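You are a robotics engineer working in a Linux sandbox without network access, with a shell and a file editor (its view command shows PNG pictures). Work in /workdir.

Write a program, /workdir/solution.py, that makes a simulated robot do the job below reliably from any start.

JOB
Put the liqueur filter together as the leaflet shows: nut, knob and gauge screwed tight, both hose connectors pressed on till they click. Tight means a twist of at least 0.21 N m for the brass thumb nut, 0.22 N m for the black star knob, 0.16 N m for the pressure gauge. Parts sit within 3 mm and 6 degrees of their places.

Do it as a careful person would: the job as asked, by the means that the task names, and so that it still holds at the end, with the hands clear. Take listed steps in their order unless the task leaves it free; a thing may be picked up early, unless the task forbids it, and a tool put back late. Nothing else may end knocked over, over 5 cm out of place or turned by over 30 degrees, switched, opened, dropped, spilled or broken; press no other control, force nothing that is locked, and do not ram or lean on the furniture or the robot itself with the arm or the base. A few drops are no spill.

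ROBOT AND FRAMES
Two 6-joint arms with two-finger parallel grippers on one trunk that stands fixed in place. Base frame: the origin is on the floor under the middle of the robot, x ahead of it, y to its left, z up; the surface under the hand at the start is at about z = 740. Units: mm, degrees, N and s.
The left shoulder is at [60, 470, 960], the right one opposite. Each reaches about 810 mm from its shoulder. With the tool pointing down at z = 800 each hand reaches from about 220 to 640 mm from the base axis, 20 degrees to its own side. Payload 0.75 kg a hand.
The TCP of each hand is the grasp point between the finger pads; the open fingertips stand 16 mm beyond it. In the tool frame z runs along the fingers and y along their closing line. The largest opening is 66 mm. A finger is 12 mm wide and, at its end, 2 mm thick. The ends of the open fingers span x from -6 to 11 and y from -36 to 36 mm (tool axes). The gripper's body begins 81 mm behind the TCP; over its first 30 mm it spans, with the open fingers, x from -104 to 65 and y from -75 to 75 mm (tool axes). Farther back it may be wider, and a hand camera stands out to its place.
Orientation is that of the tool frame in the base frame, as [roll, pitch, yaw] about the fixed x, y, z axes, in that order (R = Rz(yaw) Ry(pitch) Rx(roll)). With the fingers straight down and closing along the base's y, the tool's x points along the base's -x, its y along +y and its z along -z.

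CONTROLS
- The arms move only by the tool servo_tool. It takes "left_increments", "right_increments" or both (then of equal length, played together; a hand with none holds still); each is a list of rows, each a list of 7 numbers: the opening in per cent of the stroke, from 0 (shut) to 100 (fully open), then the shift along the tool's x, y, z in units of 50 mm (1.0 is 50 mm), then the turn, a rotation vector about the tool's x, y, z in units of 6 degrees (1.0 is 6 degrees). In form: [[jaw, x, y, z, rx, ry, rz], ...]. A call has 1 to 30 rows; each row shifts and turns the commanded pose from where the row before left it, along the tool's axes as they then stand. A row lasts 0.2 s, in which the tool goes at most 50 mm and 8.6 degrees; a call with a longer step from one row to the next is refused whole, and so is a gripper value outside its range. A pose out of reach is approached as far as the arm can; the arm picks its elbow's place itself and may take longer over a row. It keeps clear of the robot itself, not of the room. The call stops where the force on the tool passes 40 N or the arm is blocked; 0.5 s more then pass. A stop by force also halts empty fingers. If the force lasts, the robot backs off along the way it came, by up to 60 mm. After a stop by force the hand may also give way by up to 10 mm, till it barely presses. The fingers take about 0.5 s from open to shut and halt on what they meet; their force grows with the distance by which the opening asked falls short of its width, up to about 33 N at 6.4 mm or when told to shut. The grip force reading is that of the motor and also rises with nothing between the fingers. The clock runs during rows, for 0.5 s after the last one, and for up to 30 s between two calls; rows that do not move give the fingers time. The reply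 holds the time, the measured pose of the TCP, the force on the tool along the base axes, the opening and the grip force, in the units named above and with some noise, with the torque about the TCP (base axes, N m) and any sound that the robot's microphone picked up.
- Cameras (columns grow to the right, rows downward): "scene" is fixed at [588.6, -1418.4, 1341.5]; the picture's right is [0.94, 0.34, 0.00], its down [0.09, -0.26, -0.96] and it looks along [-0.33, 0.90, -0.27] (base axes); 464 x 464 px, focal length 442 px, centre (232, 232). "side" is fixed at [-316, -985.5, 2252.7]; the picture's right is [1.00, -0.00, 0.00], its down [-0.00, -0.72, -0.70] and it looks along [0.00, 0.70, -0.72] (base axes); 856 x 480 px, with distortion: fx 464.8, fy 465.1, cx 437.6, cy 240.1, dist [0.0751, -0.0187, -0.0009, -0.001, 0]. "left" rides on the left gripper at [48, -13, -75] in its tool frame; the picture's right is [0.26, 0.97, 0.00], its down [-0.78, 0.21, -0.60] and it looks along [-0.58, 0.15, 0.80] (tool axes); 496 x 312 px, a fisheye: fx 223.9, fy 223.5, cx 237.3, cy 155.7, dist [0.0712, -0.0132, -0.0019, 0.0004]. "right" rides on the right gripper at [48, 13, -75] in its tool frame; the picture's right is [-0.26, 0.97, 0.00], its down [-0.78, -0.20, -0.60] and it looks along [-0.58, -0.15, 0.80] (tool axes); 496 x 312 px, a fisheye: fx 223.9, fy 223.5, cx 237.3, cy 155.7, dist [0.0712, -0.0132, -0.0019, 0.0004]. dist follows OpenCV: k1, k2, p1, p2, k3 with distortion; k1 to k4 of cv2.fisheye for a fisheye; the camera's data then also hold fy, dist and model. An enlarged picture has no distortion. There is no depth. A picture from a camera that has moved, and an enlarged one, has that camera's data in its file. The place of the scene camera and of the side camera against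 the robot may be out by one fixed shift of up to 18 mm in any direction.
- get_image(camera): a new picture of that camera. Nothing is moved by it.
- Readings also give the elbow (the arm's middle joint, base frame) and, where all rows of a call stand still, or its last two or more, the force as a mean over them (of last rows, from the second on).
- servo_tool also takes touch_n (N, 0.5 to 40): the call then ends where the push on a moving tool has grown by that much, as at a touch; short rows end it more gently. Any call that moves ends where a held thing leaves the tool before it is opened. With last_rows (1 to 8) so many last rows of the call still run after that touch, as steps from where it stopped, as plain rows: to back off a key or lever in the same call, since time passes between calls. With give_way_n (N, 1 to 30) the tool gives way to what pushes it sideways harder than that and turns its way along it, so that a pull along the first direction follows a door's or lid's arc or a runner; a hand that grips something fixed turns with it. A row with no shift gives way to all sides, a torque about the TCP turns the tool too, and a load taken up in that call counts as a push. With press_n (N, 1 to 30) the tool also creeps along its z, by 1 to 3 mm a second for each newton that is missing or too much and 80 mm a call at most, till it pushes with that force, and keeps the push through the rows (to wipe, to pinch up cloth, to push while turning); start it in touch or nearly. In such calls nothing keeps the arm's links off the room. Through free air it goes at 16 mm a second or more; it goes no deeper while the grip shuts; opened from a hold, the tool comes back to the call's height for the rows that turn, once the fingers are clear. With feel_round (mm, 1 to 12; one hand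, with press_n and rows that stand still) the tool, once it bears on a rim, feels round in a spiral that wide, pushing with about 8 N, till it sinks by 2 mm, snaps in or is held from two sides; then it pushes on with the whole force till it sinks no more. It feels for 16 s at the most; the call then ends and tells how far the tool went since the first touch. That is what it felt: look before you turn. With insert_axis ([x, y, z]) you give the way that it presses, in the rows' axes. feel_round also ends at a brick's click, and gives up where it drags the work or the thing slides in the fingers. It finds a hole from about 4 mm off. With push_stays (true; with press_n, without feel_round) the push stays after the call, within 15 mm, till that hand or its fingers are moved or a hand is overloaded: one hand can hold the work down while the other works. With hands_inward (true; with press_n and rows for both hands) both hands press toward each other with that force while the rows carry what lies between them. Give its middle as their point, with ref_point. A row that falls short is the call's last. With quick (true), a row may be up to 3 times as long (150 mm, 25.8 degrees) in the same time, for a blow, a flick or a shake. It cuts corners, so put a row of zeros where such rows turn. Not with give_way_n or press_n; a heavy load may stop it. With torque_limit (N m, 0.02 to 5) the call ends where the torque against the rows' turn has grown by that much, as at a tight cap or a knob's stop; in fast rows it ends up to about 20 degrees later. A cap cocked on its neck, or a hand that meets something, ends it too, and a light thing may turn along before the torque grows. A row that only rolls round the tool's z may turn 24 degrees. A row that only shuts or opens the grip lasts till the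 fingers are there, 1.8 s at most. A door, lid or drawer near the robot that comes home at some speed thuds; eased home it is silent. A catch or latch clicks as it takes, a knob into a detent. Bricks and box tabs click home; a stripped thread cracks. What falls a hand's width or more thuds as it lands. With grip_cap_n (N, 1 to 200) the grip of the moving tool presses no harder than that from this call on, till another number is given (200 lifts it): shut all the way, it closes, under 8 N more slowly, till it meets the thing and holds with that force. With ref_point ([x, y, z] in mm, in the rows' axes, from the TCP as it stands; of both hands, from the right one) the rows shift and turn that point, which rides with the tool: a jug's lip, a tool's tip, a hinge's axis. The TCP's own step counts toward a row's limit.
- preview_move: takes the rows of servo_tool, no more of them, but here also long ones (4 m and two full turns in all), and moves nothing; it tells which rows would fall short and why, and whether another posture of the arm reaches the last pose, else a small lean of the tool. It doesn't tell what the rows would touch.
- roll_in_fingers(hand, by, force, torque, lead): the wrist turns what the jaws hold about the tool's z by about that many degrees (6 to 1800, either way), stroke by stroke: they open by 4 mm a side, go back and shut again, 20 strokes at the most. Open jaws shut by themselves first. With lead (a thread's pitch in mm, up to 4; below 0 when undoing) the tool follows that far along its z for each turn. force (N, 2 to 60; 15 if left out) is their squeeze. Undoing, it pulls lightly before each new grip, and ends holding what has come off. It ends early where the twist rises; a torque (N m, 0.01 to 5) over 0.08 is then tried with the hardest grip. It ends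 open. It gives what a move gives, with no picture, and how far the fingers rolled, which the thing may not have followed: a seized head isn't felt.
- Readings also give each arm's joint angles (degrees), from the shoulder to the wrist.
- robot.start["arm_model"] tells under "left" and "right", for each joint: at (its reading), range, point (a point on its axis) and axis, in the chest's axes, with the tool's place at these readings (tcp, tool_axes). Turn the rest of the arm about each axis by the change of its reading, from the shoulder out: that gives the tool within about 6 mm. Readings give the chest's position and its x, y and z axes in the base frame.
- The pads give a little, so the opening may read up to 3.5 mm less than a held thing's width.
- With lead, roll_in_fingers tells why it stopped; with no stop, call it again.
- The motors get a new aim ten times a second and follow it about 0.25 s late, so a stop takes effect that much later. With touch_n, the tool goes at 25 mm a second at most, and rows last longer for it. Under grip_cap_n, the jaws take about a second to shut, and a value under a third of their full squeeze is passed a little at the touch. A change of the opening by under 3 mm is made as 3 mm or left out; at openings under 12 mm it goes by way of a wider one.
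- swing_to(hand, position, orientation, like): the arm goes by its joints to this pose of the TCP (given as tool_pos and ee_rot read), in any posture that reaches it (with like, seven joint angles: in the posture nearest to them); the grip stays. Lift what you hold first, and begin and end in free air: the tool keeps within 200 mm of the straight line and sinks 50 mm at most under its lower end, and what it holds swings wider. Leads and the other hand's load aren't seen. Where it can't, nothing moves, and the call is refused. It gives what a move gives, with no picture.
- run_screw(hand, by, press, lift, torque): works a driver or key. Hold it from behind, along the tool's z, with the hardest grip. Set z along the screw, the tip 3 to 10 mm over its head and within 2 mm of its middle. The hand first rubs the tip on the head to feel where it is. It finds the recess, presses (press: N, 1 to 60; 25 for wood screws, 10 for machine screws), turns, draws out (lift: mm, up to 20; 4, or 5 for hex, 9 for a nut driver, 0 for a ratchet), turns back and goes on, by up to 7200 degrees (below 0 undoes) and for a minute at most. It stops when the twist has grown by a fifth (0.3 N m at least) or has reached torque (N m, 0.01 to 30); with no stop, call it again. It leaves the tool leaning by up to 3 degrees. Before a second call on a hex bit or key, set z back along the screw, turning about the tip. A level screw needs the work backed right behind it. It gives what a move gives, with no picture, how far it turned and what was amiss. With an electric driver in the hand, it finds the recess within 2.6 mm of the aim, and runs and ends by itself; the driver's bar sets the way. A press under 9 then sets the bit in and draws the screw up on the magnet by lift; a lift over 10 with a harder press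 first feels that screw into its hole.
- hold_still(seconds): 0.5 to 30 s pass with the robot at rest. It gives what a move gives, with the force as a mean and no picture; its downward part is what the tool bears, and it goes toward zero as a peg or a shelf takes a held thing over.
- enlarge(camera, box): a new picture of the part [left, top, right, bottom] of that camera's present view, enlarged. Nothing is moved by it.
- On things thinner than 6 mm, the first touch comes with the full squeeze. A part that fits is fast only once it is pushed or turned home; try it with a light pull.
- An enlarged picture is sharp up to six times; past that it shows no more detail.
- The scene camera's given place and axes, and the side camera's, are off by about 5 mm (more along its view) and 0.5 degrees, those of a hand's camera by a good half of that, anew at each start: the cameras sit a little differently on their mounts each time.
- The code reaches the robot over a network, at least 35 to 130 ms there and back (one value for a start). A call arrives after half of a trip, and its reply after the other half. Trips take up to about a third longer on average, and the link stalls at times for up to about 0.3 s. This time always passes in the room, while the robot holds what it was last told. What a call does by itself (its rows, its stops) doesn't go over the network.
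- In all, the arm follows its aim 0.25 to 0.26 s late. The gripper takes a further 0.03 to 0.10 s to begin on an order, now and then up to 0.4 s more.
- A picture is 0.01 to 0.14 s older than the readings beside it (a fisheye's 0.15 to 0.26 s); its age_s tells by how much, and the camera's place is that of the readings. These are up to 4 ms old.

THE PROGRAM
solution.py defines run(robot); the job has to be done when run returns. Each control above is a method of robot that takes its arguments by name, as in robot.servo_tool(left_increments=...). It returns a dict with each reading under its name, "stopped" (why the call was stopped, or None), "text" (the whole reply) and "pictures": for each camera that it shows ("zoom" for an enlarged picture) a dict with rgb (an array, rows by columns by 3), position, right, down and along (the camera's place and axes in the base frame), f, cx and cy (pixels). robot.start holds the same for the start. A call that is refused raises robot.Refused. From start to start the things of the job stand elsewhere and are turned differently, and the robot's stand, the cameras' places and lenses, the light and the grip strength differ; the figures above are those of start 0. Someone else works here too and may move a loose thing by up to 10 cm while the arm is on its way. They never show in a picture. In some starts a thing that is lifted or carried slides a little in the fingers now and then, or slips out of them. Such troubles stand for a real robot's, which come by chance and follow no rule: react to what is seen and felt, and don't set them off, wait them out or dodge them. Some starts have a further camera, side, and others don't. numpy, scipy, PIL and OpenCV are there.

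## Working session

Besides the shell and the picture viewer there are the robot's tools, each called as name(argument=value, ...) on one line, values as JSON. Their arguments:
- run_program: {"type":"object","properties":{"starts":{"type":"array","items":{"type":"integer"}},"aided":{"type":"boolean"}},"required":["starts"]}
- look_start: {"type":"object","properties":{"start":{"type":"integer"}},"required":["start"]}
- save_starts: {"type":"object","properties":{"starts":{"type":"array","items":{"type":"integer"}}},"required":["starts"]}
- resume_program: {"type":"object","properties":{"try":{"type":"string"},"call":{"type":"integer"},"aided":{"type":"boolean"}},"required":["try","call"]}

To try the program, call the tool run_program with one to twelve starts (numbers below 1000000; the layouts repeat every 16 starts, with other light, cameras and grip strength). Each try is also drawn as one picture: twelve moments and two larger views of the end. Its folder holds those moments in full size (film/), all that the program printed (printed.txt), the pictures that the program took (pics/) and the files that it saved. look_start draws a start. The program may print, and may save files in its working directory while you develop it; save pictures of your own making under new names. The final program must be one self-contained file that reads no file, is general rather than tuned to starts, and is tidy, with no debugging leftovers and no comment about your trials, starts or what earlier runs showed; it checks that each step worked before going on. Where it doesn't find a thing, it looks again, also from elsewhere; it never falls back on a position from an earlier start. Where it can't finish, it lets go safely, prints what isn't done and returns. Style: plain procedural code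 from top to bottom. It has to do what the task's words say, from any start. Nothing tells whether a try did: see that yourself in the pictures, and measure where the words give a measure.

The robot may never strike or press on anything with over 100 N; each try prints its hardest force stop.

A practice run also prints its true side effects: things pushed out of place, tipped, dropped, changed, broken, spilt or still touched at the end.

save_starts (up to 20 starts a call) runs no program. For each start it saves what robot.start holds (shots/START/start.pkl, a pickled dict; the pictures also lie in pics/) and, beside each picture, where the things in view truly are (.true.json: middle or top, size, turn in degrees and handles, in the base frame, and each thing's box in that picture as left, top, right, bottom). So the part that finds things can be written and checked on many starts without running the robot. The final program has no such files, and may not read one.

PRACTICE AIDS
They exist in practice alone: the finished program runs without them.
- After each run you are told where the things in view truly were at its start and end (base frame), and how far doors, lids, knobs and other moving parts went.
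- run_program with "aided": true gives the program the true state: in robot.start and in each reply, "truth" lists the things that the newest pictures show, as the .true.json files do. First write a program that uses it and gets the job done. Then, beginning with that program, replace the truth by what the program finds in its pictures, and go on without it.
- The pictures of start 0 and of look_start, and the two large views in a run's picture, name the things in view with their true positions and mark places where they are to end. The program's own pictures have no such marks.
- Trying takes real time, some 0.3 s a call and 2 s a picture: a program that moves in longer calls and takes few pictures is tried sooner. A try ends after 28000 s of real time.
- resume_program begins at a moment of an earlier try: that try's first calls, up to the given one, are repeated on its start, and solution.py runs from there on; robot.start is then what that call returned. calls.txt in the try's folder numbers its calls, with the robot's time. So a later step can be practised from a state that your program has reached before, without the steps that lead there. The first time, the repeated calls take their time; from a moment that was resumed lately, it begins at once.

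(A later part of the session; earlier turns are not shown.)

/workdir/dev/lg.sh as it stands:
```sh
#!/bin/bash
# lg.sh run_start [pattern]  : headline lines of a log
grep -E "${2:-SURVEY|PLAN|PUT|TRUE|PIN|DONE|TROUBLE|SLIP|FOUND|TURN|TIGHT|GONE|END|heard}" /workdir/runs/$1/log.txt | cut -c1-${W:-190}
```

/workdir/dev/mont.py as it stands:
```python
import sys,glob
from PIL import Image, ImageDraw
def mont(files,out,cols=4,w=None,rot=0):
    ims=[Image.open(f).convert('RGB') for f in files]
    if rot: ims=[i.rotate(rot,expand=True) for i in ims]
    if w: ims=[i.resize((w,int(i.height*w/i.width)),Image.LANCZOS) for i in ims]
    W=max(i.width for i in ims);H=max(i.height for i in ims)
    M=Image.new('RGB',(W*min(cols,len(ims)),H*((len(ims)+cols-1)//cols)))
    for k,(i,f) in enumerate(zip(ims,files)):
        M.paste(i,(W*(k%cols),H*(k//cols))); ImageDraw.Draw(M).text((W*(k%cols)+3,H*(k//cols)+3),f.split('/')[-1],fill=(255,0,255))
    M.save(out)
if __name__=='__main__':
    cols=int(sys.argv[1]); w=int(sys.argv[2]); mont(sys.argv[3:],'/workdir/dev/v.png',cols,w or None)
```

run_program(starts=[50,54,55,58,59,60,62,63], aided=true)

```text
start 50: the program ran to its end; ended at 1130 s after 812 calls; force stops 0; side effects: none; picture: runs/030_start50/film.png
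truly, at the start (base frame, mm): filter base middle [404.0, 88.0, 819.0], turned -77.0 degrees; red seal ring middle [396.0, 365.0, 753.0], turned -90.0 degrees; blue spacer disc middle [512.0, 540.0, 745.0], turned -38.0 degrees; brown filter pad middle [485.0, 241.0, 753.0], turned 53.0 degrees; blue spacer disc middle [562.0, 266.0, 754.0], turned -90.0 degrees; yellow filter pad middle [569.0, 362.0, 754.0], turned -45.0 degrees; blue spacer disc middle [478.0, 365.0, 754.0], turned -90.0 degrees; white filter pad middle [419.0, 512.0, 745.0], turned 92.0 degrees; blue spacer disc middle [346.0, 240.0, 751.0], turned -121.0 degrees; clear filter bell middle [560.0, -94.0, 804.0], turned -91.0 degrees; brass thumb nut middle [343.0, -61.0, 752.0], turned -144.0 degrees; black star knob middle [487.0, -199.0, 759.0], turned 31.0 degrees; pressure gauge middle [431.0, -117.0, 765.0], turned -18.0 degrees; red hose connector middle [470.0, -64.0, 760.0], turned -80.0 degrees; blue hose connector middle [380.0, -121.0, 760.0], turned 175.0 degrees; disc board middle [478.0, 365.0, 744.0], turned -90.0 degrees
truly, at the end (base frame, mm): filter base middle [404.0, 86.0, 819.0], turned -76.0 degrees; red seal ring middle [404.0, 86.0, 770.0], turned -89.0 degrees; blue spacer disc middle [405.0, 86.0, 777.0], turned -95.0 degrees; brown filter pad middle [485.0, 241.0, 753.0], turned 53.0 degrees; blue spacer disc middle [562.0, 266.0, 754.0], turned -90.0 degrees; yellow filter pad middle [569.0, 362.0, 754.0], turned -45.0 degrees; blue spacer disc middle [478.0, 365.0, 754.0], turned -90.0 degrees; white filter pad middle [419.0, 512.0, 745.0], turned 92.0 degrees; blue spacer disc middle [346.0, 240.0, 751.0], turned -121.0 degrees; clear filter bell middle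 [404.0, 85.0, 829.0], turned -24.0 degrees; brass thumb nut middle [343.0, -61.0, 752.0], turned -143.0 degrees; black star knob middle [404.0, 86.0, 895.0], turned 106.0 degrees; pressure gauge middle [451.0, 29.0, 782.0], turned 74.0 degrees; red hose connector middle [361.0, 143.0, 789.0], turned -154.0 degrees; blue hose connector middle [392.0, 15.0, 789.0], turned -62.0 degrees; disc board middle [478.0, 365.0, 744.0], turned -90.0 degrees

start 54: the program ran to its end; ended at 1102 s after 813 calls; force stops 0; side effects: none; picture: runs/030_start54/film.png
truly, at the start (base frame, mm): filter base middle [399.0, -15.0, 819.0], turned 1.0 degrees; red seal ring middle [349.0, 300.0, 752.0], turned -85.0 degrees; blue spacer disc middle [404.0, 442.0, 745.0], turned 136.0 degrees; brown filter pad middle [488.0, 199.0, 754.0], turned -17.0 degrees; blue spacer disc middle [555.0, 213.0, 754.0], turned -4.0 degrees; yellow filter pad middle [575.0, 284.0, 754.0], turned 132.0 degrees; blue spacer disc middle [494.0, 289.0, 754.0], turned 92.0 degrees; white filter pad middle [509.0, 445.0, 745.0], turned -39.0 degrees; blue spacer disc middle [382.0, 178.0, 754.0], turned -25.0 degrees; clear filter bell middle [293.0, -320.0, 769.0], turned -65.0 degrees; brass thumb nut middle [592.0, -275.0, 755.0], turned 18.0 degrees; black star knob middle [453.0, -281.0, 759.0], turned -67.0 degrees; pressure gauge middle [556.0, -196.0, 765.0], turned -33.0 degrees; red hose connector middle [574.0, -133.0, 753.0], turned 140.0 degrees; blue hose connector middle [500.0, -133.0, 753.0], turned 35.0 degrees; fittings board middle [478.0, -225.0, 749.0], turned -90.0 degrees
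truly, at the end (base frame, mm): filter base middle [398.0, -14.0, 819.0], turned 2.0 degrees; red seal ring middle [397.0, -15.0, 770.0], turned 17.0 degrees; blue spacer disc middle [404.0, 442.0, 745.0], turned 136.0 degrees; brown filter pad middle [488.0, 199.0, 754.0], turned -17.0 degrees; blue spacer disc middle [555.0, 213.0, 754.0], turned -4.0 degrees; yellow filter pad middle [575.0, 284.0, 754.0], turned 132.0 degrees; blue spacer disc middle [398.0, -14.0, 777.0], turned 77.0 degrees; white filter pad middle [509.0, 445.0, 745.0], turned -39.0 degrees; blue spacer disc middle [382.0, 178.0, 754.0], turned -25.0 degrees; clear filter bell middle [398.0, -13.0, 829.0], turned -26.0 degrees; brass thumb nut middle [592.0, -275.0, 755.0], turned 18.0 degrees; black star knob middle [398.0, -14.0, 895.0], turned -130.0 degrees; pressure gauge middle [462.0, 21.0, 782.0], turned 3.0 degrees; red hose connector middle [333.0, -45.0, 789.0], turned -146.0 degrees; blue hose connector middle [465.0, -39.0, 789.0], turned -105.0 degrees; disc board middle [478.0, 265.0, 744.0], turned -90.0 degrees

start 55: the program ran to its end; ended at 1008 s after 670 calls; force stops 0; side effects: none; picture: runs/030_start55/film.png
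truly, at the start (base frame, mm): filter base middle [374.0, 16.0, 819.0], turned 63.0 degrees; red seal ring middle [368.0, 318.0, 753.0], turned 92.0 degrees; blue spacer disc middle [450.0, 445.0, 745.0], turned 85.0 degrees; brown filter pad middle [492.0, 241.0, 754.0], turned -63.0 degrees; blue spacer disc middle [575.0, 137.0, 752.0], turned -38.0 degrees; yellow filter pad middle [562.0, 291.0, 754.0], turned -75.0 degrees; blue spacer disc middle [343.0, 415.0, 745.0], turned -116.0 degrees; white filter pad middle [566.0, 374.0, 754.0], turned -107.0 degrees; blue spacer disc middle [401.0, 226.0, 754.0], turned -73.0 degrees; clear filter bell middle [575.0, -187.0, 804.0], turned -84.0 degrees; brass thumb nut middle [348.0, -299.0, 753.0], turned 105.0 degrees; black star knob middle [451.0, -354.0, 750.0], turned 154.0 degrees; pressure gauge middle [490.0, -259.0, 765.0], turned 110.0 degrees; red hose connector middle [386.0, -159.0, 760.0], turned -66.0 degrees; blue hose connector middle [432.0, -134.0, 753.0], turned -178.0 degrees; fittings board middle [478.0, -225.0, 749.0], turned -90.0 degrees
truly, at the end (base frame, mm): filter base middle [374.0, 16.0, 819.0], turned 63.0 degrees; red seal ring middle [374.0, 16.0, 770.0], turned -120.0 degrees; blue spacer disc middle [374.0, 17.0, 777.0], turned 49.0 degrees; brown filter pad middle [492.0, 241.0, 754.0], turned -63.0 degrees; blue spacer disc middle [575.0, 137.0, 752.0], turned -38.0 degrees; yellow filter pad middle [562.0, 291.0, 754.0], turned -75.0 degrees; blue spacer disc middle [343.0, 415.0, 745.0], turned -116.0 degrees; white filter pad middle [566.0, 374.0, 754.0], turned -107.0 degrees; blue spacer disc middle [401.0, 226.0, 754.0], turned -73.0 degrees; clear filter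 bell middle [373.0, 16.0, 829.0], turned -85.0 degrees; brass thumb nut middle [348.0, -299.0, 753.0], turned 105.0 degrees; black star knob middle [374.0, 16.0, 895.0], turned 161.0 degrees; pressure gauge middle [375.0, 90.0, 782.0], turned -167.0 degrees; red hose connector middle [368.0, -56.0, 789.0], turned -14.0 degrees; blue hose connector middle [428.0, 63.0, 789.0], turned 61.0 degrees; disc board middle [478.0, 265.0, 744.0], turned -90.0 degrees

start 58: the program ran to its end; ended at 1215 s after 937 calls; force stops 0; side effects: none; picture: runs/030_start58/film.png
truly, at the start (base frame, mm): filter base middle [471.0, 82.0, 819.0], turned 179.0 degrees; red seal ring middle [371.0, 317.0, 753.0], turned -115.0 degrees; blue spacer disc middle [538.0, 377.0, 754.0], turned 175.0 degrees; brown filter pad middle [462.0, 227.0, 754.0], turned -151.0 degrees; blue spacer disc middle [600.0, 189.0, 753.0], turned -93.0 degrees; yellow filter pad middle [576.0, 313.0, 754.0], turned -91.0 degrees; blue spacer disc middle [494.0, 314.0, 754.0], turned -91.0 degrees; white filter pad middle [513.0, 468.0, 745.0], turned 54.0 degrees; blue spacer disc middle [376.0, 216.0, 754.0], turned -90.0 degrees; clear filter bell middle [520.0, -123.0, 804.0], turned 1.0 degrees; brass thumb nut middle [443.0, -151.0, 755.0], turned 20.0 degrees; black star knob middle [440.0, -311.0, 750.0], turned -58.0 degrees; pressure gauge middle [600.0, -106.0, 765.0], turned -19.0 degrees; red hose connector middle [461.0, -203.0, 760.0], turned 137.0 degrees; blue hose connector middle [309.0, -186.0, 751.0], turned -3.0 degrees; fittings board middle [478.0, -175.0, 749.0], turned -90.0 degrees
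truly, at the end (base frame, mm): filter base middle [471.0, 82.0, 819.0], turned 178.0 degrees; red seal ring middle [472.0, 82.0, 770.0], turned -172.0 degrees; blue spacer disc middle [538.0, 377.0, 754.0], turned 175.0 degrees; brown filter pad middle [462.0, 227.0, 754.0], turned -151.0 degrees; blue spacer disc middle [600.0, 189.0, 753.0], turned -93.0 degrees; yellow filter pad middle [576.0, 313.0, 754.0], turned -91.0 degrees; blue spacer disc middle [471.0, 82.0, 777.0], turned 159.0 degrees; white filter pad middle [513.0, 468.0, 745.0], turned 54.0 degrees; blue spacer disc middle [376.0, 216.0, 754.0], turned -90.0 degrees; clear filter bell middle [472.0, 83.0, 829.0], turned -13.0 degrees; brass thumb nut middle [443.0, -151.0, 755.0], turned 20.0 degrees; black star knob middle [471.0, 82.0, 895.0], turned -141.0 degrees; pressure gauge middle [404.0, 52.0, 782.0], turned -18.0 degrees; red hose connector middle [537.0, 109.0, 789.0], turned -8.0 degrees; blue hose connector middle [405.0, 113.0, 789.0], turned 59.0 degrees; disc board middle [494.0, 314.0, 744.0], turned -91.0 degrees

start 59: the program ran to its end; ended at 1731 s after 1055 calls; force stops 0; side effects: none; picture: runs/030_start59/film.png
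truly, at the start (base frame, mm): filter base middle [456.0, -16.0, 819.0], turned 174.0 degrees; red seal ring middle [388.0, 260.0, 753.0], turned 158.0 degrees; blue spacer disc middle [490.0, 388.0, 753.0], turned -140.0 degrees; brown filter pad middle [478.0, 185.0, 754.0], turned -90.0 degrees; blue spacer disc middle [596.0, 176.0, 754.0], turned -35.0 degrees; yellow filter pad middle [560.0, 265.0, 754.0], turned -90.0 degrees; blue spacer disc middle [483.0, 302.0, 754.0], turned -74.0 degrees; white filter pad middle [396.0, 345.0, 754.0], turned -90.0 degrees; blue spacer disc middle [371.0, 170.0, 754.0], turned 126.0 degrees; clear filter bell middle [588.0, -53.0, 769.0], turned 153.0 degrees; brass thumb nut middle [494.0, -171.0, 755.0], turned -81.0 degrees; black star knob middle [452.0, -290.0, 759.0], turned -134.0 degrees; pressure gauge middle [545.0, -281.0, 765.0], turned -135.0 degrees; red hose connector middle [425.0, -160.0, 760.0], turned -135.0 degrees; blue hose connector middle [369.0, -149.0, 760.0], turned -35.0 degrees; disc board middle [478.0, 265.0, 744.0], turned -90.0 degrees
truly, at the end (base frame, mm): filter base middle [456.0, -16.0, 819.0], turned 173.0 degrees; red seal ring middle [455.0, -16.0, 770.0], turned -42.0 degrees; blue spacer disc middle [455.0, -15.0, 777.0], turned 109.0 degrees; brown filter pad middle [478.0, 185.0, 754.0], turned -90.0 degrees; blue spacer disc middle [596.0, 176.0, 754.0], turned -35.0 degrees; yellow filter pad middle [560.0, 265.0, 754.0], turned -90.0 degrees; blue spacer disc middle [483.0, 302.0, 754.0], turned -74.0 degrees; white filter pad middle [396.0, 345.0, 754.0], turned -90.0 degrees; blue spacer disc middle [371.0, 170.0, 754.0], turned 126.0 degrees; clear filter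 bell middle [456.0, -15.0, 829.0], turned 102.0 degrees; brass thumb nut middle [494.0, -171.0, 755.0], turned -81.0 degrees; black star knob middle [456.0, -16.0, 895.0], turned -111.0 degrees; pressure gauge middle [386.0, -40.0, 782.0], turned -89.0 degrees; red hose connector middle [524.0, 4.0, 790.0], turned -159.0 degrees; blue hose connector middle [392.0, 21.0, 789.0], turned 154.0 degrees; disc board middle [478.0, 265.0, 744.0], turned -90.0 degrees

start 60: the program ran to its end; ended at 906 s after 575 calls; force stops 0; side effects: none; picture: runs/030_start60/film.png
truly, at the start (base frame, mm): filter base middle [416.0, -46.0, 819.0], turned 157.0 degrees; red seal ring middle [346.0, 215.0, 753.0], turned -90.0 degrees; blue spacer disc middle [483.0, 343.0, 752.0], turned -104.0 degrees; brown filter pad middle [428.0, 135.0, 754.0], turned -90.0 degrees; blue spacer disc middle [543.0, 126.0, 754.0], turned -92.0 degrees; yellow filter pad middle [289.0, 373.0, 745.0], turned 131.0 degrees; blue spacer disc middle [428.0, 215.0, 754.0], turned -90.0 degrees; white filter pad middle [415.0, 338.0, 753.0], turned -114.0 degrees; blue spacer disc middle [349.0, 123.0, 754.0], turned 96.0 degrees; clear filter bell middle [514.0, -266.0, 804.0], turned -23.0 degrees; brass thumb nut middle [300.0, -250.0, 752.0], turned -88.0 degrees; black star knob middle [402.0, -440.0, 750.0], turned -110.0 degrees; pressure gauge middle [437.0, -256.0, 765.0], turned 93.0 degrees; red hose connector middle [423.0, -311.0, 760.0], turned -139.0 degrees; blue hose connector middle [445.0, -164.0, 751.0], turned 91.0 degrees; fittings board middle [432.0, -274.0, 749.0], turned -93.0 degrees
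truly, at the end (base frame, mm): filter base middle [416.0, -47.0, 819.0], turned 157.0 degrees; red seal ring middle [416.0, -47.0, 770.0], turned 73.0 degrees; blue spacer disc middle [416.0, -47.0, 777.0], turned 125.0 degrees; brown filter pad middle [428.0, 135.0, 754.0], turned -90.0 degrees; blue spacer disc middle [543.0, 126.0, 754.0], turned -91.0 degrees; yellow filter pad middle [289.0, 373.0, 745.0], turned 131.0 degrees; blue spacer disc middle [428.0, 215.0, 754.0], turned -90.0 degrees; white filter pad middle [415.0, 338.0, 753.0], turned -114.0 degrees; blue spacer disc middle [349.0, 123.0, 754.0], turned 96.0 degrees; clear filter bell middle [416.0, -47.0, 829.0], turned 54.0 degrees; brass thumb nut middle [300.0, -250.0, 752.0], turned -88.0 degrees; black star knob middle [416.0, -47.0, 895.0], turned 9.0 degrees; pressure gauge middle [342.0, -50.0, 782.0], turned 113.0 degrees; red hose connector middle [487.0, -47.0, 789.0], turned -53.0 degrees; blue hose connector middle [366.0, 5.0, 789.0], turned -98.0 degrees; fittings board middle [432.0, -274.0, 749.0], turned -93.0 degrees

start 62: the program ran to its end; ended at 1107 s after 664 calls; force stops 0; side effects: none; picture: runs/030_start62/film.png
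truly, at the start (base frame, mm): filter base middle [419.0, 34.0, 819.0], turned 167.0 degrees; red seal ring middle [396.0, 265.0, 753.0], turned -90.0 degrees; blue spacer disc middle [404.0, 342.0, 754.0], turned 130.0 degrees; brown filter pad middle [459.0, 160.0, 754.0], turned -90.0 degrees; blue spacer disc middle [587.0, 174.0, 754.0], turned 59.0 degrees; yellow filter pad middle [319.0, 380.0, 745.0], turned -180.0 degrees; blue spacer disc middle [496.0, 301.0, 754.0], turned 150.0 degrees; white filter pad middle [583.0, 441.0, 745.0], turned 38.0 degrees; blue spacer disc middle [375.0, 160.0, 754.0], turned -8.0 degrees; clear filter bell middle [624.0, -88.0, 768.0], turned 150.0 degrees; brass thumb nut middle [368.0, -229.0, 755.0], turned 92.0 degrees; black star knob middle [453.0, -292.0, 759.0], turned 136.0 degrees; pressure gauge middle [509.0, -178.0, 765.0], turned 13.0 degrees; red hose connector middle [422.0, -141.0, 760.0], turned 25.0 degrees; blue hose connector middle [374.0, -328.0, 750.0], turned -75.0 degrees; disc board middle [478.0, 265.0, 744.0], turned -90.0 degrees
truly, at the end (base frame, mm): filter base middle [419.0, 34.0, 819.0], turned 167.0 degrees; red seal ring middle [419.0, 33.0, 770.0], turned -47.0 degrees; blue spacer disc middle [419.0, 33.0, 777.0], turned 99.0 degrees; brown filter pad middle [459.0, 160.0, 754.0], turned -90.0 degrees; blue spacer disc middle [587.0, 174.0, 754.0], turned 59.0 degrees; yellow filter pad middle [319.0, 380.0, 745.0], turned -180.0 degrees; blue spacer disc middle [496.0, 301.0, 754.0], turned 150.0 degrees; white filter pad middle [583.0, 441.0, 745.0], turned 38.0 degrees; blue spacer disc middle [375.0, 160.0, 754.0], turned -8.0 degrees; clear filter bell middle [420.0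, 34.0, 829.0], turned 91.0 degrees; brass thumb nut middle [368.0, -229.0, 755.0], turned 92.0 degrees; black star knob middle [419.0, 34.0, 895.0], turned -137.0 degrees; pressure gauge middle [347.0, 17.0, 782.0], turned 17.0 degrees; red hose connector middle [489.0, 46.0, 789.0], turned -77.0 degrees; blue hose connector middle [360.0, 76.0, 789.0], turned -112.0 degrees; disc board middle [478.0, 265.0, 744.0], turned -90.0 degrees

start 63: the program crashed; ended at 229 s after 109 calls; force stops 0; side effects: none; picture: runs/030_start63/film.png
truly, at the start (base frame, mm): filter base middle [348.0, -27.0, 819.0], turned 177.0 degrees; red seal ring middle [278.0, 222.0, 749.0], turned -96.0 degrees; blue spacer disc middle [411.0, 313.0, 754.0], turned 125.0 degrees; brown filter pad middle [430.0, 154.0, 754.0], turned -11.0 degrees; blue spacer disc middle [540.0, 101.0, 754.0], turned 17.0 degrees; yellow filter pad middle [510.0, 215.0, 754.0], turned -90.0 degrees; blue spacer disc middle [428.0, 215.0, 754.0], turned -90.0 degrees; white filter pad middle [542.0, 276.0, 754.0], turned -3.0 degrees; blue spacer disc middle [346.0, 135.0, 754.0], turned -90.0 degrees; clear filter bell middle [518.0, -191.0, 804.0], turned -71.0 degrees; brass thumb nut middle [381.0, -220.0, 755.0], turned 114.0 degrees; black star knob middle [483.0, -416.0, 750.0], turned -89.0 degrees; pressure gauge middle [313.0, -250.0, 765.0], turned -7.0 degrees; red hose connector middle [329.0, -172.0, 751.0], turned 103.0 degrees; blue hose connector middle [307.0, -305.0, 760.0], turned 19.0 degrees; fittings board middle [428.0, -275.0, 749.0], turned -90.0 degrees
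truly, at the end (base frame, mm): filter base middle [348.0, -27.0, 819.0], turned 177.0 degrees; red seal ring middle [278.0, 222.0, 749.0], turned -96.0 degrees; blue spacer disc middle [411.0, 313.0, 754.0], turned 125.0 degrees; brown filter pad middle [430.0, 154.0, 754.0], turned -11.0 degrees; blue spacer disc middle [540.0, 101.0, 754.0], turned 17.0 degrees; yellow filter pad middle [510.0, 215.0, 754.0], turned -90.0 degrees; blue spacer disc middle [428.0, 215.0, 754.0], turned -90.0 degrees; white filter pad middle [542.0, 276.0, 754.0], turned -3.0 degrees; blue spacer disc middle [346.0, 135.0, 754.0], turned -90.0 degrees; clear filter bell middle [518.0, -191.0, 804.0], turned -71.0 degrees; brass thumb nut middle [381.0, -220.0, 755.0], turned 114.0 degrees; black star knob middle [483.0, -416.0, 750.0], turned -89.0 degrees; pressure gauge middle [313.0, -250.0, 765.0], turned -7.0 degrees; red hose connector middle [329.0, -172.0, 751.0], turned 103.0 degrees; blue hose connector middle [307.0, -305.0, 760.0], turned 19.0 degrees; fittings board middle [428.0, -275.0, 749.0], turned -90.0 degrees
Traceback (most recent call last):
  File "solution.py", line 2299, in run
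    persist(get_ready,lambda:None)
    ~~~~~~~^^^^^^^^^^^^^^^^^^^^^^^
  File "solution.py", line 2096, in persist
    return step(*things)
  File "solution.py", line 2103, in get_ready
    find_base(BASE_PLACES)
    ~~~~~~~~~^^^^^^^^^^^^^
  File "solution.py", line 754, in find_base
    raise Trouble("the base was not found")
<run_path>.Trouble: the base was not found
```

```bash
cd /workdir; cat dev/src/s4_base.py; ls runs/030_start63/pics | grep png | head -20
```

```text
# ---------------------------------------------------------------- the base, and calibration on it

def base_shape(with_rod, stack=0.0, bell=False):
    """The base's edges; a stack of discs that high, or the bell, hides its middle."""
    corners = [(-88.45, -56.2), (88.45, -56.2), (88.45, 56.2), (-88.45, 56.2)]
    pins = [(*NIPPLE["red"], 5.5), (*NIPPLE["blue"], 4.05), (*STUD, 4.6)]
    rims = [(*NIPPLE["red"], PLATE + 0.6, 14.85), (*NIPPLE["blue"], PLATE + 0.6, 14.85)]
    rims += [(x, y, PLATE + 11.9, r - 0.4) for x, y, r in pins]
    walls = [(x, y, PLATE + 2, PLATE + 11, r, r) for x, y, r in pins]
    solids = [(x, y, PLATE, PLATE + 12, r) for x, y, r in pins] + [(0, 0, PLATE, SHOULDER - 1.3, 4.9), (0, 0, PLATE, ROD_TOP - 1.6, 2.7)]
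    if stack:
        solids += [(0, 0, PLATE, BOSS + stack, 23.5), (0, 0, PLATE, PLATE + 9, 31.5)]
    else:
        rims.append((0, 0, BOSS - 1.7, 21.5))
    if bell:
        solids += [(0, 0, PLATE, 130, 31), (0, 0, PLATE, 168, 21)]
    elif with_rod:
        rims += [(0, 0, ROD_TOP - 1.6, 2.5), (0, 0, SHOULDER - 1.3, 4.85)]
        walls += [(0, 0, BOSS + 3, SHOULDER - 2, 4.8, 4.8), (0, 0, SHOULDER + 3, ROD_TOP - 2, 2.8, 2.8)]
    lines = [((*corners[k - 1], PLATE - 0.5), (*corners[k], PLATE - 0.5)) for k in range(4)]
    return shape_of(rims, walls, lines, solids, ((*corners[0], 0), (*corners[2], PLATE - 0.5)))


def base_pose(x, y, yaw):
    return pose(about_z(yaw), [x, y, TABLE])


def blobs(mask, least):
    count, labels, stats, middles = cv2.connectedComponentsWithStats(mask.astype(np.uint8))
    return [(middles[k] + 0.5, stats[k, 4], labels == k) for k in range(1, count) if stats[k, 4] >= least]


def spot_base(pic):
    """Finds the base by its red and blue patch."""
    r, g, b = np.log(cv2.GaussianBlur(pic.rgb.astype(np.float32), (0, 0), 1.0) / pic.arm.tint + 4).transpose(2, 0, 1)
    spots = []
    for mask in ((r - g > 0.3 + 1.2 * np.maximum(g - b, 0)) & (r > 4), (b - g > 0.3) & (b - r > 0.5) & (b > 4)):
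        mask = cv2.morphologyEx((mask & ~pic.covered).astype(np.uint8), cv2.MORPH_CLOSE, np.ones((5, 5), np.uint8))
        spots.append([on_level(pic, middle, TABLE + PLATE) for middle, _, _ in blobs(mask, 20)])
    best, shape = None, base_shape(False, S.stack, S.bell_on)
    for red in spots[0]:
        for blue in spots[1]:
            if 115 < np.linalg.norm(blue - red) < 155:
                R = about_z(bearing(blue - red))
                T = pose(R, (red + blue) / 2 - R @ [0, NIPPLE["red"][1], PLATE])
                uv = pixels(pic, carry(T, [[x, y, PLATE] for x in (-60, -42, 42) for y in (0, 20, 40)]))
                colours = look_up(pic.rgb, uv[None])[0] / pic.arm.tint + 4
                if np.median(colours.max(1) / colours.min(1)) < 1.3:
                    seen = fit([pic], shape, T, (9, 7, 5, 3, 2, 1), (4, 4, 6, 15, 15, 15))
                    if seen.score > 0.5 and seen.count > 90 and (best is None or seen.score > best.score):
                        best, best.grey = seen, colours
    return best


def renew(pic):
    pic.tool = forward(pic.arm, pic.q + pic.arm.fix[:6])
    pic.T = pic.tool @ eye(pic.arm)


def sighting(pic, seen):
    """Keeps a fitted base as the camera saw it, with weights that allow for play in the arm."""
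    R = np.kron(np.eye(2), pic.T[:3, :3])
    spread = R.T @ np.linalg.inv(seen.info + 1e-4 * np.eye(6)) @ R + np.diag([0.15] * 3 + [0.5] * 3) ** 2
    return Bag(pic=pic, T=inverse(pic.T) @ seen.T, weights=np.linalg.cholesky(np.linalg.inv(spread)).T)


def solve_calibration(sightings):
    """The joint offsets, camera mounts and base pose that explain all sightings best."""
    usual = np.r_[np.zeros(6), S.arms[0].seat, np.zeros(9), S.arms[1].seat, np.zeros(6)]
    doubt = np.array([v for arm in S.arms for v in [1.5, 1.0, 1.5, 3.0, 2.5, 3.0] + [arm.seat_doubt] * 3 + [0.3] * 3] + [1e4] * 3)
    x = np.r_[S.arms[0].fix, S.arms[1].fix, S.base[:2, 3], bearing(S.base[:, 0])]

    def misfit(view, x):
        fix = x[:12] if view.pic.arm is S.arms[0] else x[12:24]
        camera = forward(view.pic.arm, view.pic.q + fix[:6]) @ eye(view.pic.arm, fix)
        return view.weights @ twist_between(view.T, inverse(camera) @ base_pose(*x[24:27]))

    for _ in range(5):
        info, pull = np.diag(1 / doubt ** 2), (usual - x) / doubt ** 2
        for view in sightings:
            miss, J = misfit(view, x), np.zeros((6, 27))
            for k in [*(range(12) if view.pic.arm is S.arms[0] else range(12, 24)), 24, 25, 26]:
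                J[:, k] = (misfit(view, x + 0.01 * np.eye(27)[k]) - miss) / 0.01
            weight = 1 / (1 + miss @ miss / 25)
            info, pull = info + weight * J.T @ J, pull - weight * J.T @ miss
        x = x + np.linalg.solve(info, pull)
    S.arms[0].fix, S.arms[1].fix, S.base = x[:12], x[12:24], base_pose(*x[24:27])
    for view in sightings:
        view.miss = length(misfit(view, x))
        renew(view.pic)


def clear_view(arm, poses, points, view=None):
    """The share of the points that the hand camera would see past what covers its view, the open fingers at least."""
    return in_sight(view or arm.open_view, project(arm.lens, carry(inverse(poses @ eye(arm)), points))).mean(-1)


def viewpoints(arm, marks, far, share=1.0):
    """Reachable poses in free air, about that far from the marks, from which the hand camera sees them."""
    middle, draw, count = marks.mean(0), np.random.default_rng(0).uniform, 6000
    R = pointing(bearing(middle - arm.shoulder) + draw(-70, 70, count), draw(-12, 45, count)) @ about_z(draw(-130, 130, count))
    poses = pose(R, middle - (R @ draw([[-0.35], [-0.15], [0.7]], [[0.15], [0.15], [1.3]], (count, 3, 1)))[..., 0] * far)
    joints = joints_for(arm, poses)
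    poses = poses[(slack(joints) > 8) & (abs(joints[:, 3]) < 70) & (clear_view(arm, poses, marks) >= share)][:400]
    return poses[clearance(arm, surroundings(), poses, STROKE, STROKE) > 28] if len(poses) else poses


def look_down_on(marks, far, arms, shun=()):
    """Brings one of the hand cameras steeply over the marks, well away from the shunned points of view."""
    best = None
    for arm in arms:
        poses = viewpoints(arm, marks, far)
        if len(poses):
            cameras, joints = (poses @ eye(arm))[:, :3, 3], joints_for(arm, poses)
            cost = 12 * (1 - unit(cameras - marks.mean(0))[:, 2]) + strain(joints) + abs(joints - arm.q).max(1) / 120
            for point in shun:
                cost += 5 * np.maximum(0, 1 - length(cameras - point) / (0.7 * far))
            if best is None or cost.min() < best[0]:
                best = cost.min(), arm, poses[cost.argmin()]
    if best is None:
        return None
    take_turn(best[1])
    travel(best[1], best[2])
    if best[1].jaw < STROKE:
        set_jaw(best[1], STROKE)
    return best[1]


def find_base(around_here):
    """Looks for the base at one place after another."""
    for x, y in around_here:
        marks = np.array([[x + dx, y + dy, TABLE + PLATE] for dx in (-105, 0, 105) for dy in (-105, 0, 105)])
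        for arm in sorted(S.arms, key=lambda arm: -y * arm.side):
            seen = look_down_on(marks, 270, [arm]) and spot_base(photo(arm))
            if seen:
                return move_base(seen.T)
    raise Trouble("the base was not found")


def calibration_views(arm, count):
    """Widely differing poses from which the hand camera sees the whole base."""
    marks = carry(S.base, [[x, y, PLATE] for x in (-85, 0, 85) for y in (-52, -28, 52)] + [[0, 0, ROD_TOP]])
    poses = viewpoints(arm, marks, 185, 0.85)
    poses = poses[clear_view(arm, poses, marks[1::6]) == 1] if len(poses) else poses
    if len(poses) < count:
        raise Trouble("the base can't be seen from within reach")
    joints = joints_for(arm, poses) * [1.5, 1, 0.7, 1, 1, 0.4]
    chosen = [int(np.argmin(length(joints - joints.mean(0))))]
    while len(chosen) < count:
        chosen.append(int(length(joints[:, None] - joints[chosen]).min(1).argmax()))
    return [poses[k] for k in sorted(chosen, key=lambda k: joints[k, 5])]


def seat_camera(arm, pics):
    """Finds how the camera sits on the hand from the outline of the open fingertips."""
    lines = [((x0, side * y0, 16), (x1, side * y1, z1)) for side in (1, -1)
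             for x0, y0, x1, y1, z1 in ((-1.6, 33, 8.0, 33, 16), (-1.6, 33, -4.3, 33, 2), (8.0, 35.7, 10.9, 41.6, 2))]
    for pic in pics:
        pic.T, pic.covered = arm.mount, np.zeros_like(pic.covered)
        pic.soft = np.repeat(2 * np.clip(cv2.GaussianBlur(pic.rgb.max(2).astype(np.float32), (0, 0), 0.8), 45, 125)[..., None], 3, 2)
    fits = [fit(pics, shape_of(lines=lines), upright([x, y, 0]), (5, 4, 3, 2, 1.5, 1, 0.7), (0.01, 0.01, 0.01, 6, 6, 6), anchor=np.eye(4))
            for x in (-5, 0, 5) for y in (-3, 3)]
    best = max(fits, key=lambda seen: seen.score)
    if best.score > 0.5:
        arm.seat, arm.seat_doubt = -best.T[:3, 3], 0.5


def calibrate():
    """Learns where the hands and their cameras truly are by looking at the base from many sides."""
    sightings, greys = [], []
    for arm in S.arms:
        take_turn(arm)
        tips = []
        for k, T in enumerate(calibration_views(arm, 8)):
            travel(arm, T, rest=3)
            seen = spot_base(photo(arm))
            if k % 3 == 0:
                tips.append(closeup(arm, carry(tool(arm), [[2, y, z] for y in (-44, 44) for z in (0, 16)])))
            if seen is None:
                continue
            greys += [(arm, colour) for colour in seen.grey if 60 < colour.max() < 235]
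            close = closeup(arm, carry(seen.T, [[x, y, PLATE] for x in (-90, 90) for y in (-58, 58)] + [[0, 0, ROD_TOP]]))
            seen = fit([close], base_shape(False), seen.T, (3, 2, 1, 1), (3, 3, 3, 8, 8, 8))
            if seen.score > 0.4:
                sightings.append(sighting(close, seen))
        if sum(view.pic.arm is arm for view in sightings) < 4:
            raise Trouble("the base could not be seen well enough")
        seat_camera(arm, tips)
        grey = np.median([colour / colour.mean() for who, colour in greys if who is arm] + [np.ones(3)], axis=0)
        arm.tint = (grey / STEEL).astype(np.float32)
    for spans in ((3, 2, 1.5, 1), (1.5, 1, 0.7)):
        solve_calibration(sightings)
        sightings = [sighting(view.pic, fit([view.pic], base_shape(True), S.base, spans, (0.7, 0.7, 0.7, 3, 3, 3)))
                     for view in sightings]
    solve_calibration(sightings)
    return sightings


def lookouts(arm):
    """Poses from which a hand camera overlooks its half of the table."""
    return [pose(pointing(0, 6), [x, y * arm.side, 975]) for x, y in ((300, 120), (470, 130), (390, 250), (475, 370), (300, 370))]
000_left.png
000_right.png
000_scene.png
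000_side.png
003_left.png
007_right.png
011_left.png
015_right.png
018_right.png
022_left.png
027_left.png
031_right.png
035_left.png
039_right.png
041_right.png
045_left.png
050_left.png
054_right.png
058_left.png
062_right.png
```

```bash
cd /workdir && for s in 50 54 55 58 59 60 62; do echo "== $s"; W=130 dev/lg.sh 030_start$s "SURVEY|TROUBLE|SLIP|FOUND|GONE|END|NUDGE|PUT False|None$|TURN"; done
```

```text
== 50
SURVEY 102.5 []
PLAN red seal ring left lean -40.0 z8.0 open 26 cost 8.7 stop None
PLAN blue spacer disc left lean 0.0 z8.0 open 64 cost 2.8 stop None
PLAN clear filter bell right lean 35.0 z105.5 open 48 cost 3.4 stop None
PUT False 41.3 drop 0
PUT False 44.5 drop 0
PLAN black star knob right lean 25.0 z12.0 open 55.5 cost 2.2 stop None
TURN left 0 222.0 558.0
PLAN pressure gauge right lean 20.0 z23.0 open 60 cost 1.1 stop None
TURN right 34 483.0 552.0
PLAN red hose connector right lean 65.0 z11.0 open 42 cost 10.7 stop None
PLAN blue hose connector right lean 55.0 z11.0 open 34 cost 9.2 stop None
END 1129.8 [array([0.21, 0.71, 0.35, 0.12, 0.1 , 0.3 ]), array([0.16, 0.74, 0.22, 0.12, 0.1 , 0.3 ])]
== 54
SURVEY 100.4 []
PLAN red seal ring left lean -40.0 z6.5 open 26 cost 6.1 stop None
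PLAN blue spacer disc left lean 10.0 z8.0 open 64 cost 3.5 stop None
PLAN clear filter bell right lean -75.0 z62.0 open 66.0 cost 11.8 stop None
PLAN black star knob right lean 5.0 z12.0 open 55.5 cost 0.4 stop None
TURN right 8 291.0 531.0
PLAN pressure gauge right lean 45.0 z23.0 open 60 cost 7.2 stop None
TURN left 34 594.0 648.0
PLAN red hose connector right lean 50.0 z11.0 open 42 cost 10.1 stop None
PLAN blue hose connector right lean 50.0 z11.0 open 42 cost 8.3 stop None
END 1102.0 [array([0.19, 0.85, 0.49, 0.12, 0.1 , 0.3 ]), array([0.13, 0.77, 0.49, 0.12, 0.1 , 0.3 ])]
== 55
SURVEY 109.7 []
PLAN red seal ring left lean -40.0 z8.0 open 26 cost 8.7 stop None
PLAN blue spacer disc left lean 0.0 z8.0 open 64 cost 2.8 stop None
PLAN clear filter bell right lean 15.0 z103.0 open 48 cost 0.7 stop None
PLAN black star knob right lean 5.0 z12.0 open 55.5 cost 0.4 stop None
TURN left 0 75.0 414.0
PLAN pressure gauge right lean 50.0 z23.0 open 60 cost 7.1 stop None
TURN left 16 510.0 621.0
PLAN red hose connector right lean 60.0 z11.0 open 34 cost 11.5 stop None
PLAN blue hose connector right lean 65.0 z11.0 open 42 cost 8.0 stop None
PLAN blue hose connector right lean 50.0 z14.0 open 34 cost 10.7 stop None
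END 1008.1 [array([0.35, 0.7 , 0.4 , 0.12, 0.1 , 0.3 ]), array([0.2 , 0.88, 0.22, 0.12, 0.1 , 0.3 ])]
== 58
SURVEY 97.3 []
PLAN red seal ring left lean -40.0 z6.5 open 26 cost 5.7 stop None
PLAN blue spacer disc left lean 0.0 z8.0 open 64 cost 2.9 stop None
PLAN clear filter bell right lean 40.0 z105.5 open 48 cost 4.8 stop None
PLAN black star knob right lean 35.0 z15.0 open 55.5 cost 3.8 stop None
TURN left 8 381.0 618.0
PLAN pressure gauge right lean 20.0 z23.0 open 60 cost 1.1 stop None
TURN left 16 510.0 621.0
PLAN red hose connector left lean 15.0 z11.0 open 42 cost 2.5 stop None
PUT False 37.8 drop 0
PLAN blue hose connector right lean 50.0 z11.0 open 42 cost 8.5 stop None
END 1214.7 [array([0.14, 0.78, 0.34, 0.12, 0.1 , 0.3 ]), array([0.14, 0.81, 0.43, 0.12, 0.1 , 0.3 ])]
== 59
SURVEY 104.8 []
PLAN red seal ring left lean -40.0 z8.0 open 26 cost 8.9 stop None
PLAN blue spacer disc left lean 20.0 z6.5 open 64 cost 2.5 stop None
PLAN clear filter bell right lean 40.0 z105.5 open 48 cost 5.2 stop None
PLAN clear filter bell right lean 40.0 z105.5 open 48 cost 5.2 stop None
PLAN clear filter bell right lean 40.0 z105.5 open 48 cost 5.2 stop None
PLAN clear filter bell right lean 40.0 z105.5 open 48 cost 5.2 stop None
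PLAN clear filter bell right lean 40.0 z105.5 open 48 cost 5.2 stop None
PLAN clear filter bell right lean 45.0 z105.5 open 48 cost 5.3 stop None
PLAN clear filter bell right lean 40.0 z105.5 open 48 cost 5.2 stop None
TROUBLE it could not be picked up take<deliver<fit_in
PLAN clear filter bell right lean 45.0 z105.5 open 48 cost 5.3 stop None
PLAN clear filter bell right lean 40.0 z105.5 open 48 cost 5.2 stop None
PLAN clear filter bell right lean 45.0 z105.5 open 48 cost 5.3 stop None
PLAN clear filter bell right lean 40.0 z105.5 open 48 cost 5.2 stop None
PLAN clear filter bell right lean 45.0 z105.5 open 48 cost 5.3 stop None
PLAN clear filter bell right lean 40.0 z105.5 open 48 cost 5.2 stop None
PLAN clear filter bell right lean 40.0 z105.5 open 48 cost 5.1 stop None
TROUBLE it could not be picked up take<deliver<fit_in
PLAN clear filter bell right lean 40.0 z105.5 open 48 cost 5.2 stop None
PLAN clear filter bell right lean 40.0 z105.5 open 48 cost 5.1 stop None
PLAN clear filter bell right lean 40.0 z105.5 open 48 cost 5.2 stop None
PLAN clear filter bell right lean 40.0 z105.5 open 48 cost 5.1 stop None
PLAN clear filter bell right lean 40.0 z105.5 open 48 cost 5.2 stop None
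PLAN clear filter bell right lean 40.0 z105.5 open 48 cost 5.1 stop None
PLAN clear filter bell right lean 40.0 z105.5 open 48 cost 5.2 stop None
TROUBLE it could not be picked up take<deliver<fit_in
PLAN clear filter bell right lean 45.0 z105.5 open 48 cost 5.3 stop None
PLAN clear filter bell right lean 40.0 z105.5 open 48 cost 5.2 stop None
PLAN clear filter bell right lean 40.0 z105.5 open 48 cost 5.1 stop None
PLAN clear filter bell right lean 40.0 z105.5 open 48 cost 5.2 stop None
PLAN clear filter bell right lean 40.0 z105.5 open 48 cost 5.1 stop None
PLAN clear filter bell right lean 40.0 z105.5 open 48 cost 5.2 stop None
PLAN clear filter bell right lean 45.0 z105.5 open 48 cost 5.3 stop None
TROUBLE it could not be picked up take<deliver<fit_in
PLAN clear filter bell right lean 40.0 z105.5 open 48 cost 5.2 stop None
PLAN clear filter bell right lean 40.0 z105.5 open 48 cost 5.1 stop None
PLAN clear filter bell right lean 40.0 z105.5 open 48 cost 5.2 stop None
TROUBLE it slipped out of the fingers send<travel<hover
SLIP stopped in row 5 (right hand): the held thing left the tool; the commanded pose is now the measured one 0.0 thud [ 460. -383.
FOUND clear filter bell [ 394. -381.  769.] [ 0.67 -0.74 -0.  ]
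PLAN clear filter bell right lean 40.0 z105.5 open 48 cost 5.2 stop None
PLAN black star knob right lean 15.0 z12.0 open 55.5 cost 0.9 stop None
TURN right 16 531.0 660.0
PLAN pressure gauge right lean 10.0 z23.0 open 60 cost 0.4 stop None
TURN right 16 510.0 621.0
PLAN red hose connector right lean 50.0 z11.0 open 42 cost 7.4 stop None
LOOK red hose connector m0.01 s0.08 GONE
FOUND red hose connector [ 479. -237.  760.] [ 0.45 -0.89  0.01]
PLAN red hose connector right lean 50.0 z11.0 open 42 cost 7.3 stop None
PLAN blue hose connector right lean 65.0 z11.0 open 42 cost 10.9 stop None
END 1731.4 [array([0.29, 0.65, 0.23, 0.12, 0.1 , 0.3 ]), array([0.25, 0.85, 0.33, 0.12, 0.1 , 0.3 ])]
== 60
SURVEY 103.8 []
PLAN red seal ring left lean -40.0 z8.0 open 26 cost 8.8 stop None
PLAN blue spacer disc left lean 20.0 z8.0 open 64 cost 2.9 stop None
PLAN clear filter bell right lean 10.0 z103.0 open 48 cost 0.4 stop None
PLAN black star knob right lean 5.0 z12.0 open 55.5 cost 0.4 stop None
TURN right 0 84.0 423.0
PLAN pressure gauge right lean 10.0 z23.0 open 60 cost 0.5 stop None
TURN right 16 510.0 621.0
PLAN red hose connector right lean 45.0 z11.0 open 42 cost 7.4 stop None
PLAN blue hose connector right lean 60.0 z11.0 open 34 cost 10.4 stop None
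END 905.6 [array([0.23, 0.65, 0.41, 0.12, 0.1 , 0.3 ]), array([0.29, 0.81, 0.31, 0.12, 0.1 , 0.3 ])]
== 62
SURVEY 102.5 []
PLAN red seal ring left lean -40.0 z8.0 open 26 cost 8.6 stop None
PLAN blue spacer disc left lean 5.0 z8.0 open 64 cost 3.1 stop None
PLAN clear filter bell right lean 40.0 z105.5 open 48 cost 5.2 stop None
PLAN black star knob right lean 15.0 z12.0 open 55.5 cost 1.0 stop None
TURN left 8 396.0 609.0
PLAN pressure gauge right lean 10.0 z23.0 open 60 cost 0.4 stop None
TURN left 16 510.0 621.0
PLAN red hose connector right lean 60.0 z11.0 open 42 cost 8.0 stop None
PUT False 37.0 drop 0
PLAN blue hose connector right lean 60.0 z11.0 open 34 cost 11.9 stop None
END 1106.5 [array([0.32, 0.71, 0.28, 0.12, 0.1 , 0.3 ]), array([0.14, 0.81, 0.39, 0.12, 0.1 , 0.3 ])]
```

```bash
cd /workdir && python3 dev/mont.py 3 496 runs/030_start63/pics/{003_left,007_right,011_left,015_right,018_right,022_left}.png; grep -n "bell" -A12 runs/030_start59/log.txt | sed -n 1,45p | cut -c1-190
```

```text
92:PLAN clear filter bell right lean -120.0 z62.0 open 66.0 cost 18.6 stop (array([ 406., -344.,  769.]), array([ 0.5, -0.9,  0. ]))
93-  176 289s l travel<park<take_turn r18 T[ 218.4 -496.4  273.6] F[2. 1. 2.] Tz-0.05 w53.6  
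94-  177 294s r travel<close_in<take r22 T[-117.1   42.3   89. ] F[-4. -3.  1.] Tz-0.06 w66.0  
95:LOOK clear filter bell m0.35 s0.57 moved[-0.9 -0.8 -3. ] err[ 0.1  2.6 -3.4] tilt 89.8/90 true on base [-135.1   23.    29. ]
96-  179 297s r glide<close_in<take r5 T[-134.9   31.7   49.5] F[-5. -3.  1.] Tz-0.04 w66.0  
97:LOOK clear filter bell m0.36 s0.58 moved[-0.  -0.  -0.1] err[ 0.   2.5 -3.5] tilt 90.1/90 true on base [-135.1   23.    29. ]
98-  181 300s r glide<close_in<take r7 T[-134.5   26.    34.8] F[-5. -3.  1.] Tz-0.01 w66.0  
99-  182 301s r steer<settle<close_in r2 T[-134.7   25.3   35. ] F[-6. -4.  2.] Tz-0.02 w66.0  
100-  183 302s r set_jaw<take<deliver r4 T[-136.3   23.4   35.2] F[-3. -2.  2.] Tz-0.12 w56.1  
101-  184 304s r glide<take<deliver r7 P[-112.7   77.6   28.6] F[ 6.  3. -4.] Tz-0.03 w56.1  
102-  185 306s r glide<rise<lift_clear r7 P[-110.7   80.2   65.6] F[ 4.  2. -3.] Tz-0.01 w56.1  
103-HAND True m0.38 s0.63 G[-3.1 -0.2  9.4] ax[ 0.87 -0.01  0.5 ] err[ 0.1  1.9 -2.5] tilt 91.6/92 true on base [-131.4   25.4   66. ]
104-  188 317s r travel<put_down<deliver r46 P[ 19.5 330.9  74.5] F[-2. -1. -1.] Tz0.07 w56.1  
105-  189 319s r glide<put_down<deliver r6 P[ 14.3 331.7  37.6] F[-2. -0. -0.] Tz-0.02 w56.1  
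106-  190 320s r steer<settle<put_down r2 P[ 13.9 331.7  36.7] F[-2. -0. -1.] Tz0.01 w56.1  
107-  191 321s r steer<settle<put_down r2 P[ 14.1 333.4  37.2] F[-1. -1. -1.] Tz-0.02 w56.1  
108-  192 324s r glide<lower<put_down r12 P[ 15.1 334.   26.1] F[ 1.  0. -1.] Tz-0.03 w56.1  
109-  193 326s r set_jaw<let_go<put_down r3 T[-16.  377.5  36.1] F[0. 1. 1.] Tz-0.04 w66.0  
--
111:PLAN clear filter bell right lean 40.0 z105.5 open 48 cost 5.2 stop None
112-  196 335s r travel<close_in<take r33 T[-76.7 469.8  69.5] F[-3.  1.  1.] Tz-0.02 w48.0  
113:LOOK clear filter bell m0.28 s0.70 moved[-2.1 -1.6 -3.4] err[ 3.9  0.4 -3.8] tilt 90.2/90 true on base [-11.7 378.9  29. ]
114-  198 338s r glide<close_in<take r5 T[-57.2 439.6  42.2] F[ 3. -1. -2.] Tz0.05 w48.0  
115:LOOK clear filter bell m0.17 s0.40 moved[-7.1 12.1  0.5] err[-3.1 12.5 -3.2] tilt 89.0/90 true on base [-11.7 378.9  29. ]
116-  200 340s r glide<close_in<take r5 T[-81.  472.   72.7] F[-3.  2.  1.] Tz-0.01 w48.0  
117:PLAN clear filter bell right lean 40.0 z105.5 open 48 cost 5.2 stop None
118-  202 348s r travel<close_in<take r34 T[ 49.3 275.8  83.1] F[-1. -2.  1.] Tz0.06 w48.0  
119:LOOK clear filter bell m0.31 s0.71 moved[  7.6 -10.4   1.5] err[ 4.5  2.1 -1.8] tilt 90.3/90 true on base [-11.7 378.9  29. ]
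120-  204 350s r glide<close_in<take r3 T[ 55.8 280.4  76.4] F[1. 0. 1.] Tz-0.01 w48.0  
121:PLAN clear filter bell right lean 40.0 z105.5 open 48 cost 5.2 stop None
122-  206 358s r travel<close_in<take r33 T[-73.5 460.1  65.8] F[-1.  1.  1.] Tz-0.04 w48.0  
123:LOOK clear filter bell m0.26 s0.61 moved[-0.6 -1.6 -1.7] err[ 3.9  0.6 -3.4] tilt 90.6/90 true on base [-11.7 378.9  29. ]
124-  208 360s r glide<close_in<take r5 T[-59.8 439.1  45.9] F[ 4. -1. -2.] Tz0.04 w48.0  
125:LOOK clear filter bell m0.18 s0.39 moved[-6.9 12.  -0. ] err[-3.  12.5 -3.4] tilt 89.2/90 true on base [-11.7 378.9  29. ]
126-  210 363s r glide<close_in<take r5 T[-80.2 471.   70.8] F[-4.  1.  1.] Tz-0.04 w48.0  
127:PLAN clear filter bell right lean 40.0 z105.5 open 48 cost 5.2 stop None
128-  212 371s r travel<close_in<take r33 T[ 48.9 274.7  82.1] F[-2. -2.  1.] Tz0.03 w48.0  
129:LOOK clear filter bell m0.30 s0.70 moved[  7.6 -10.8   1.6] err[ 4.6  1.7 -1.8] tilt 90.2/90 true on base [-11.7 378.9  29. ]
130-  214 373s r glide<close_in<take r3 T[ 55.  279.9  77.2] F[ 0. -0.  1.] Tz0.03 w48.0  
131:PLAN clear filter bell right lean 40.0 z105.5 open 48 cost 5.2 stop None
132-  216 381s r travel<close_in<take r33 T[-77.3 462.6  67.2] F[-3.  1.  1.] Tz-0.06 w48.0  
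133:LOOK clear filter bell m0.26 s0.61 moved[-0.8 -1.1 -1.7] err[ 3.9  0.6 -3.5] tilt 90.6/90 true on base [-11.7 378.9  29. ]
134-  218 383s r glide<close_in<take r5 T[-57.9 441.6  41.2] F[ 4. -2. -2.] Tz0.04 w48.0  
135:LOOK clear filter bell m0.21 s0.56 moved[-8.1 13.6 -0.1] err[-4.2 14.3 -3.6] tilt 90.0/90 true on base [-11.7 378.9  29. ]
136-  220 386s r glide<close_in<take r5 T[-80.3 472.   73. ] F[-3.  1.  1.] Tz-0.06 w48.0  
```

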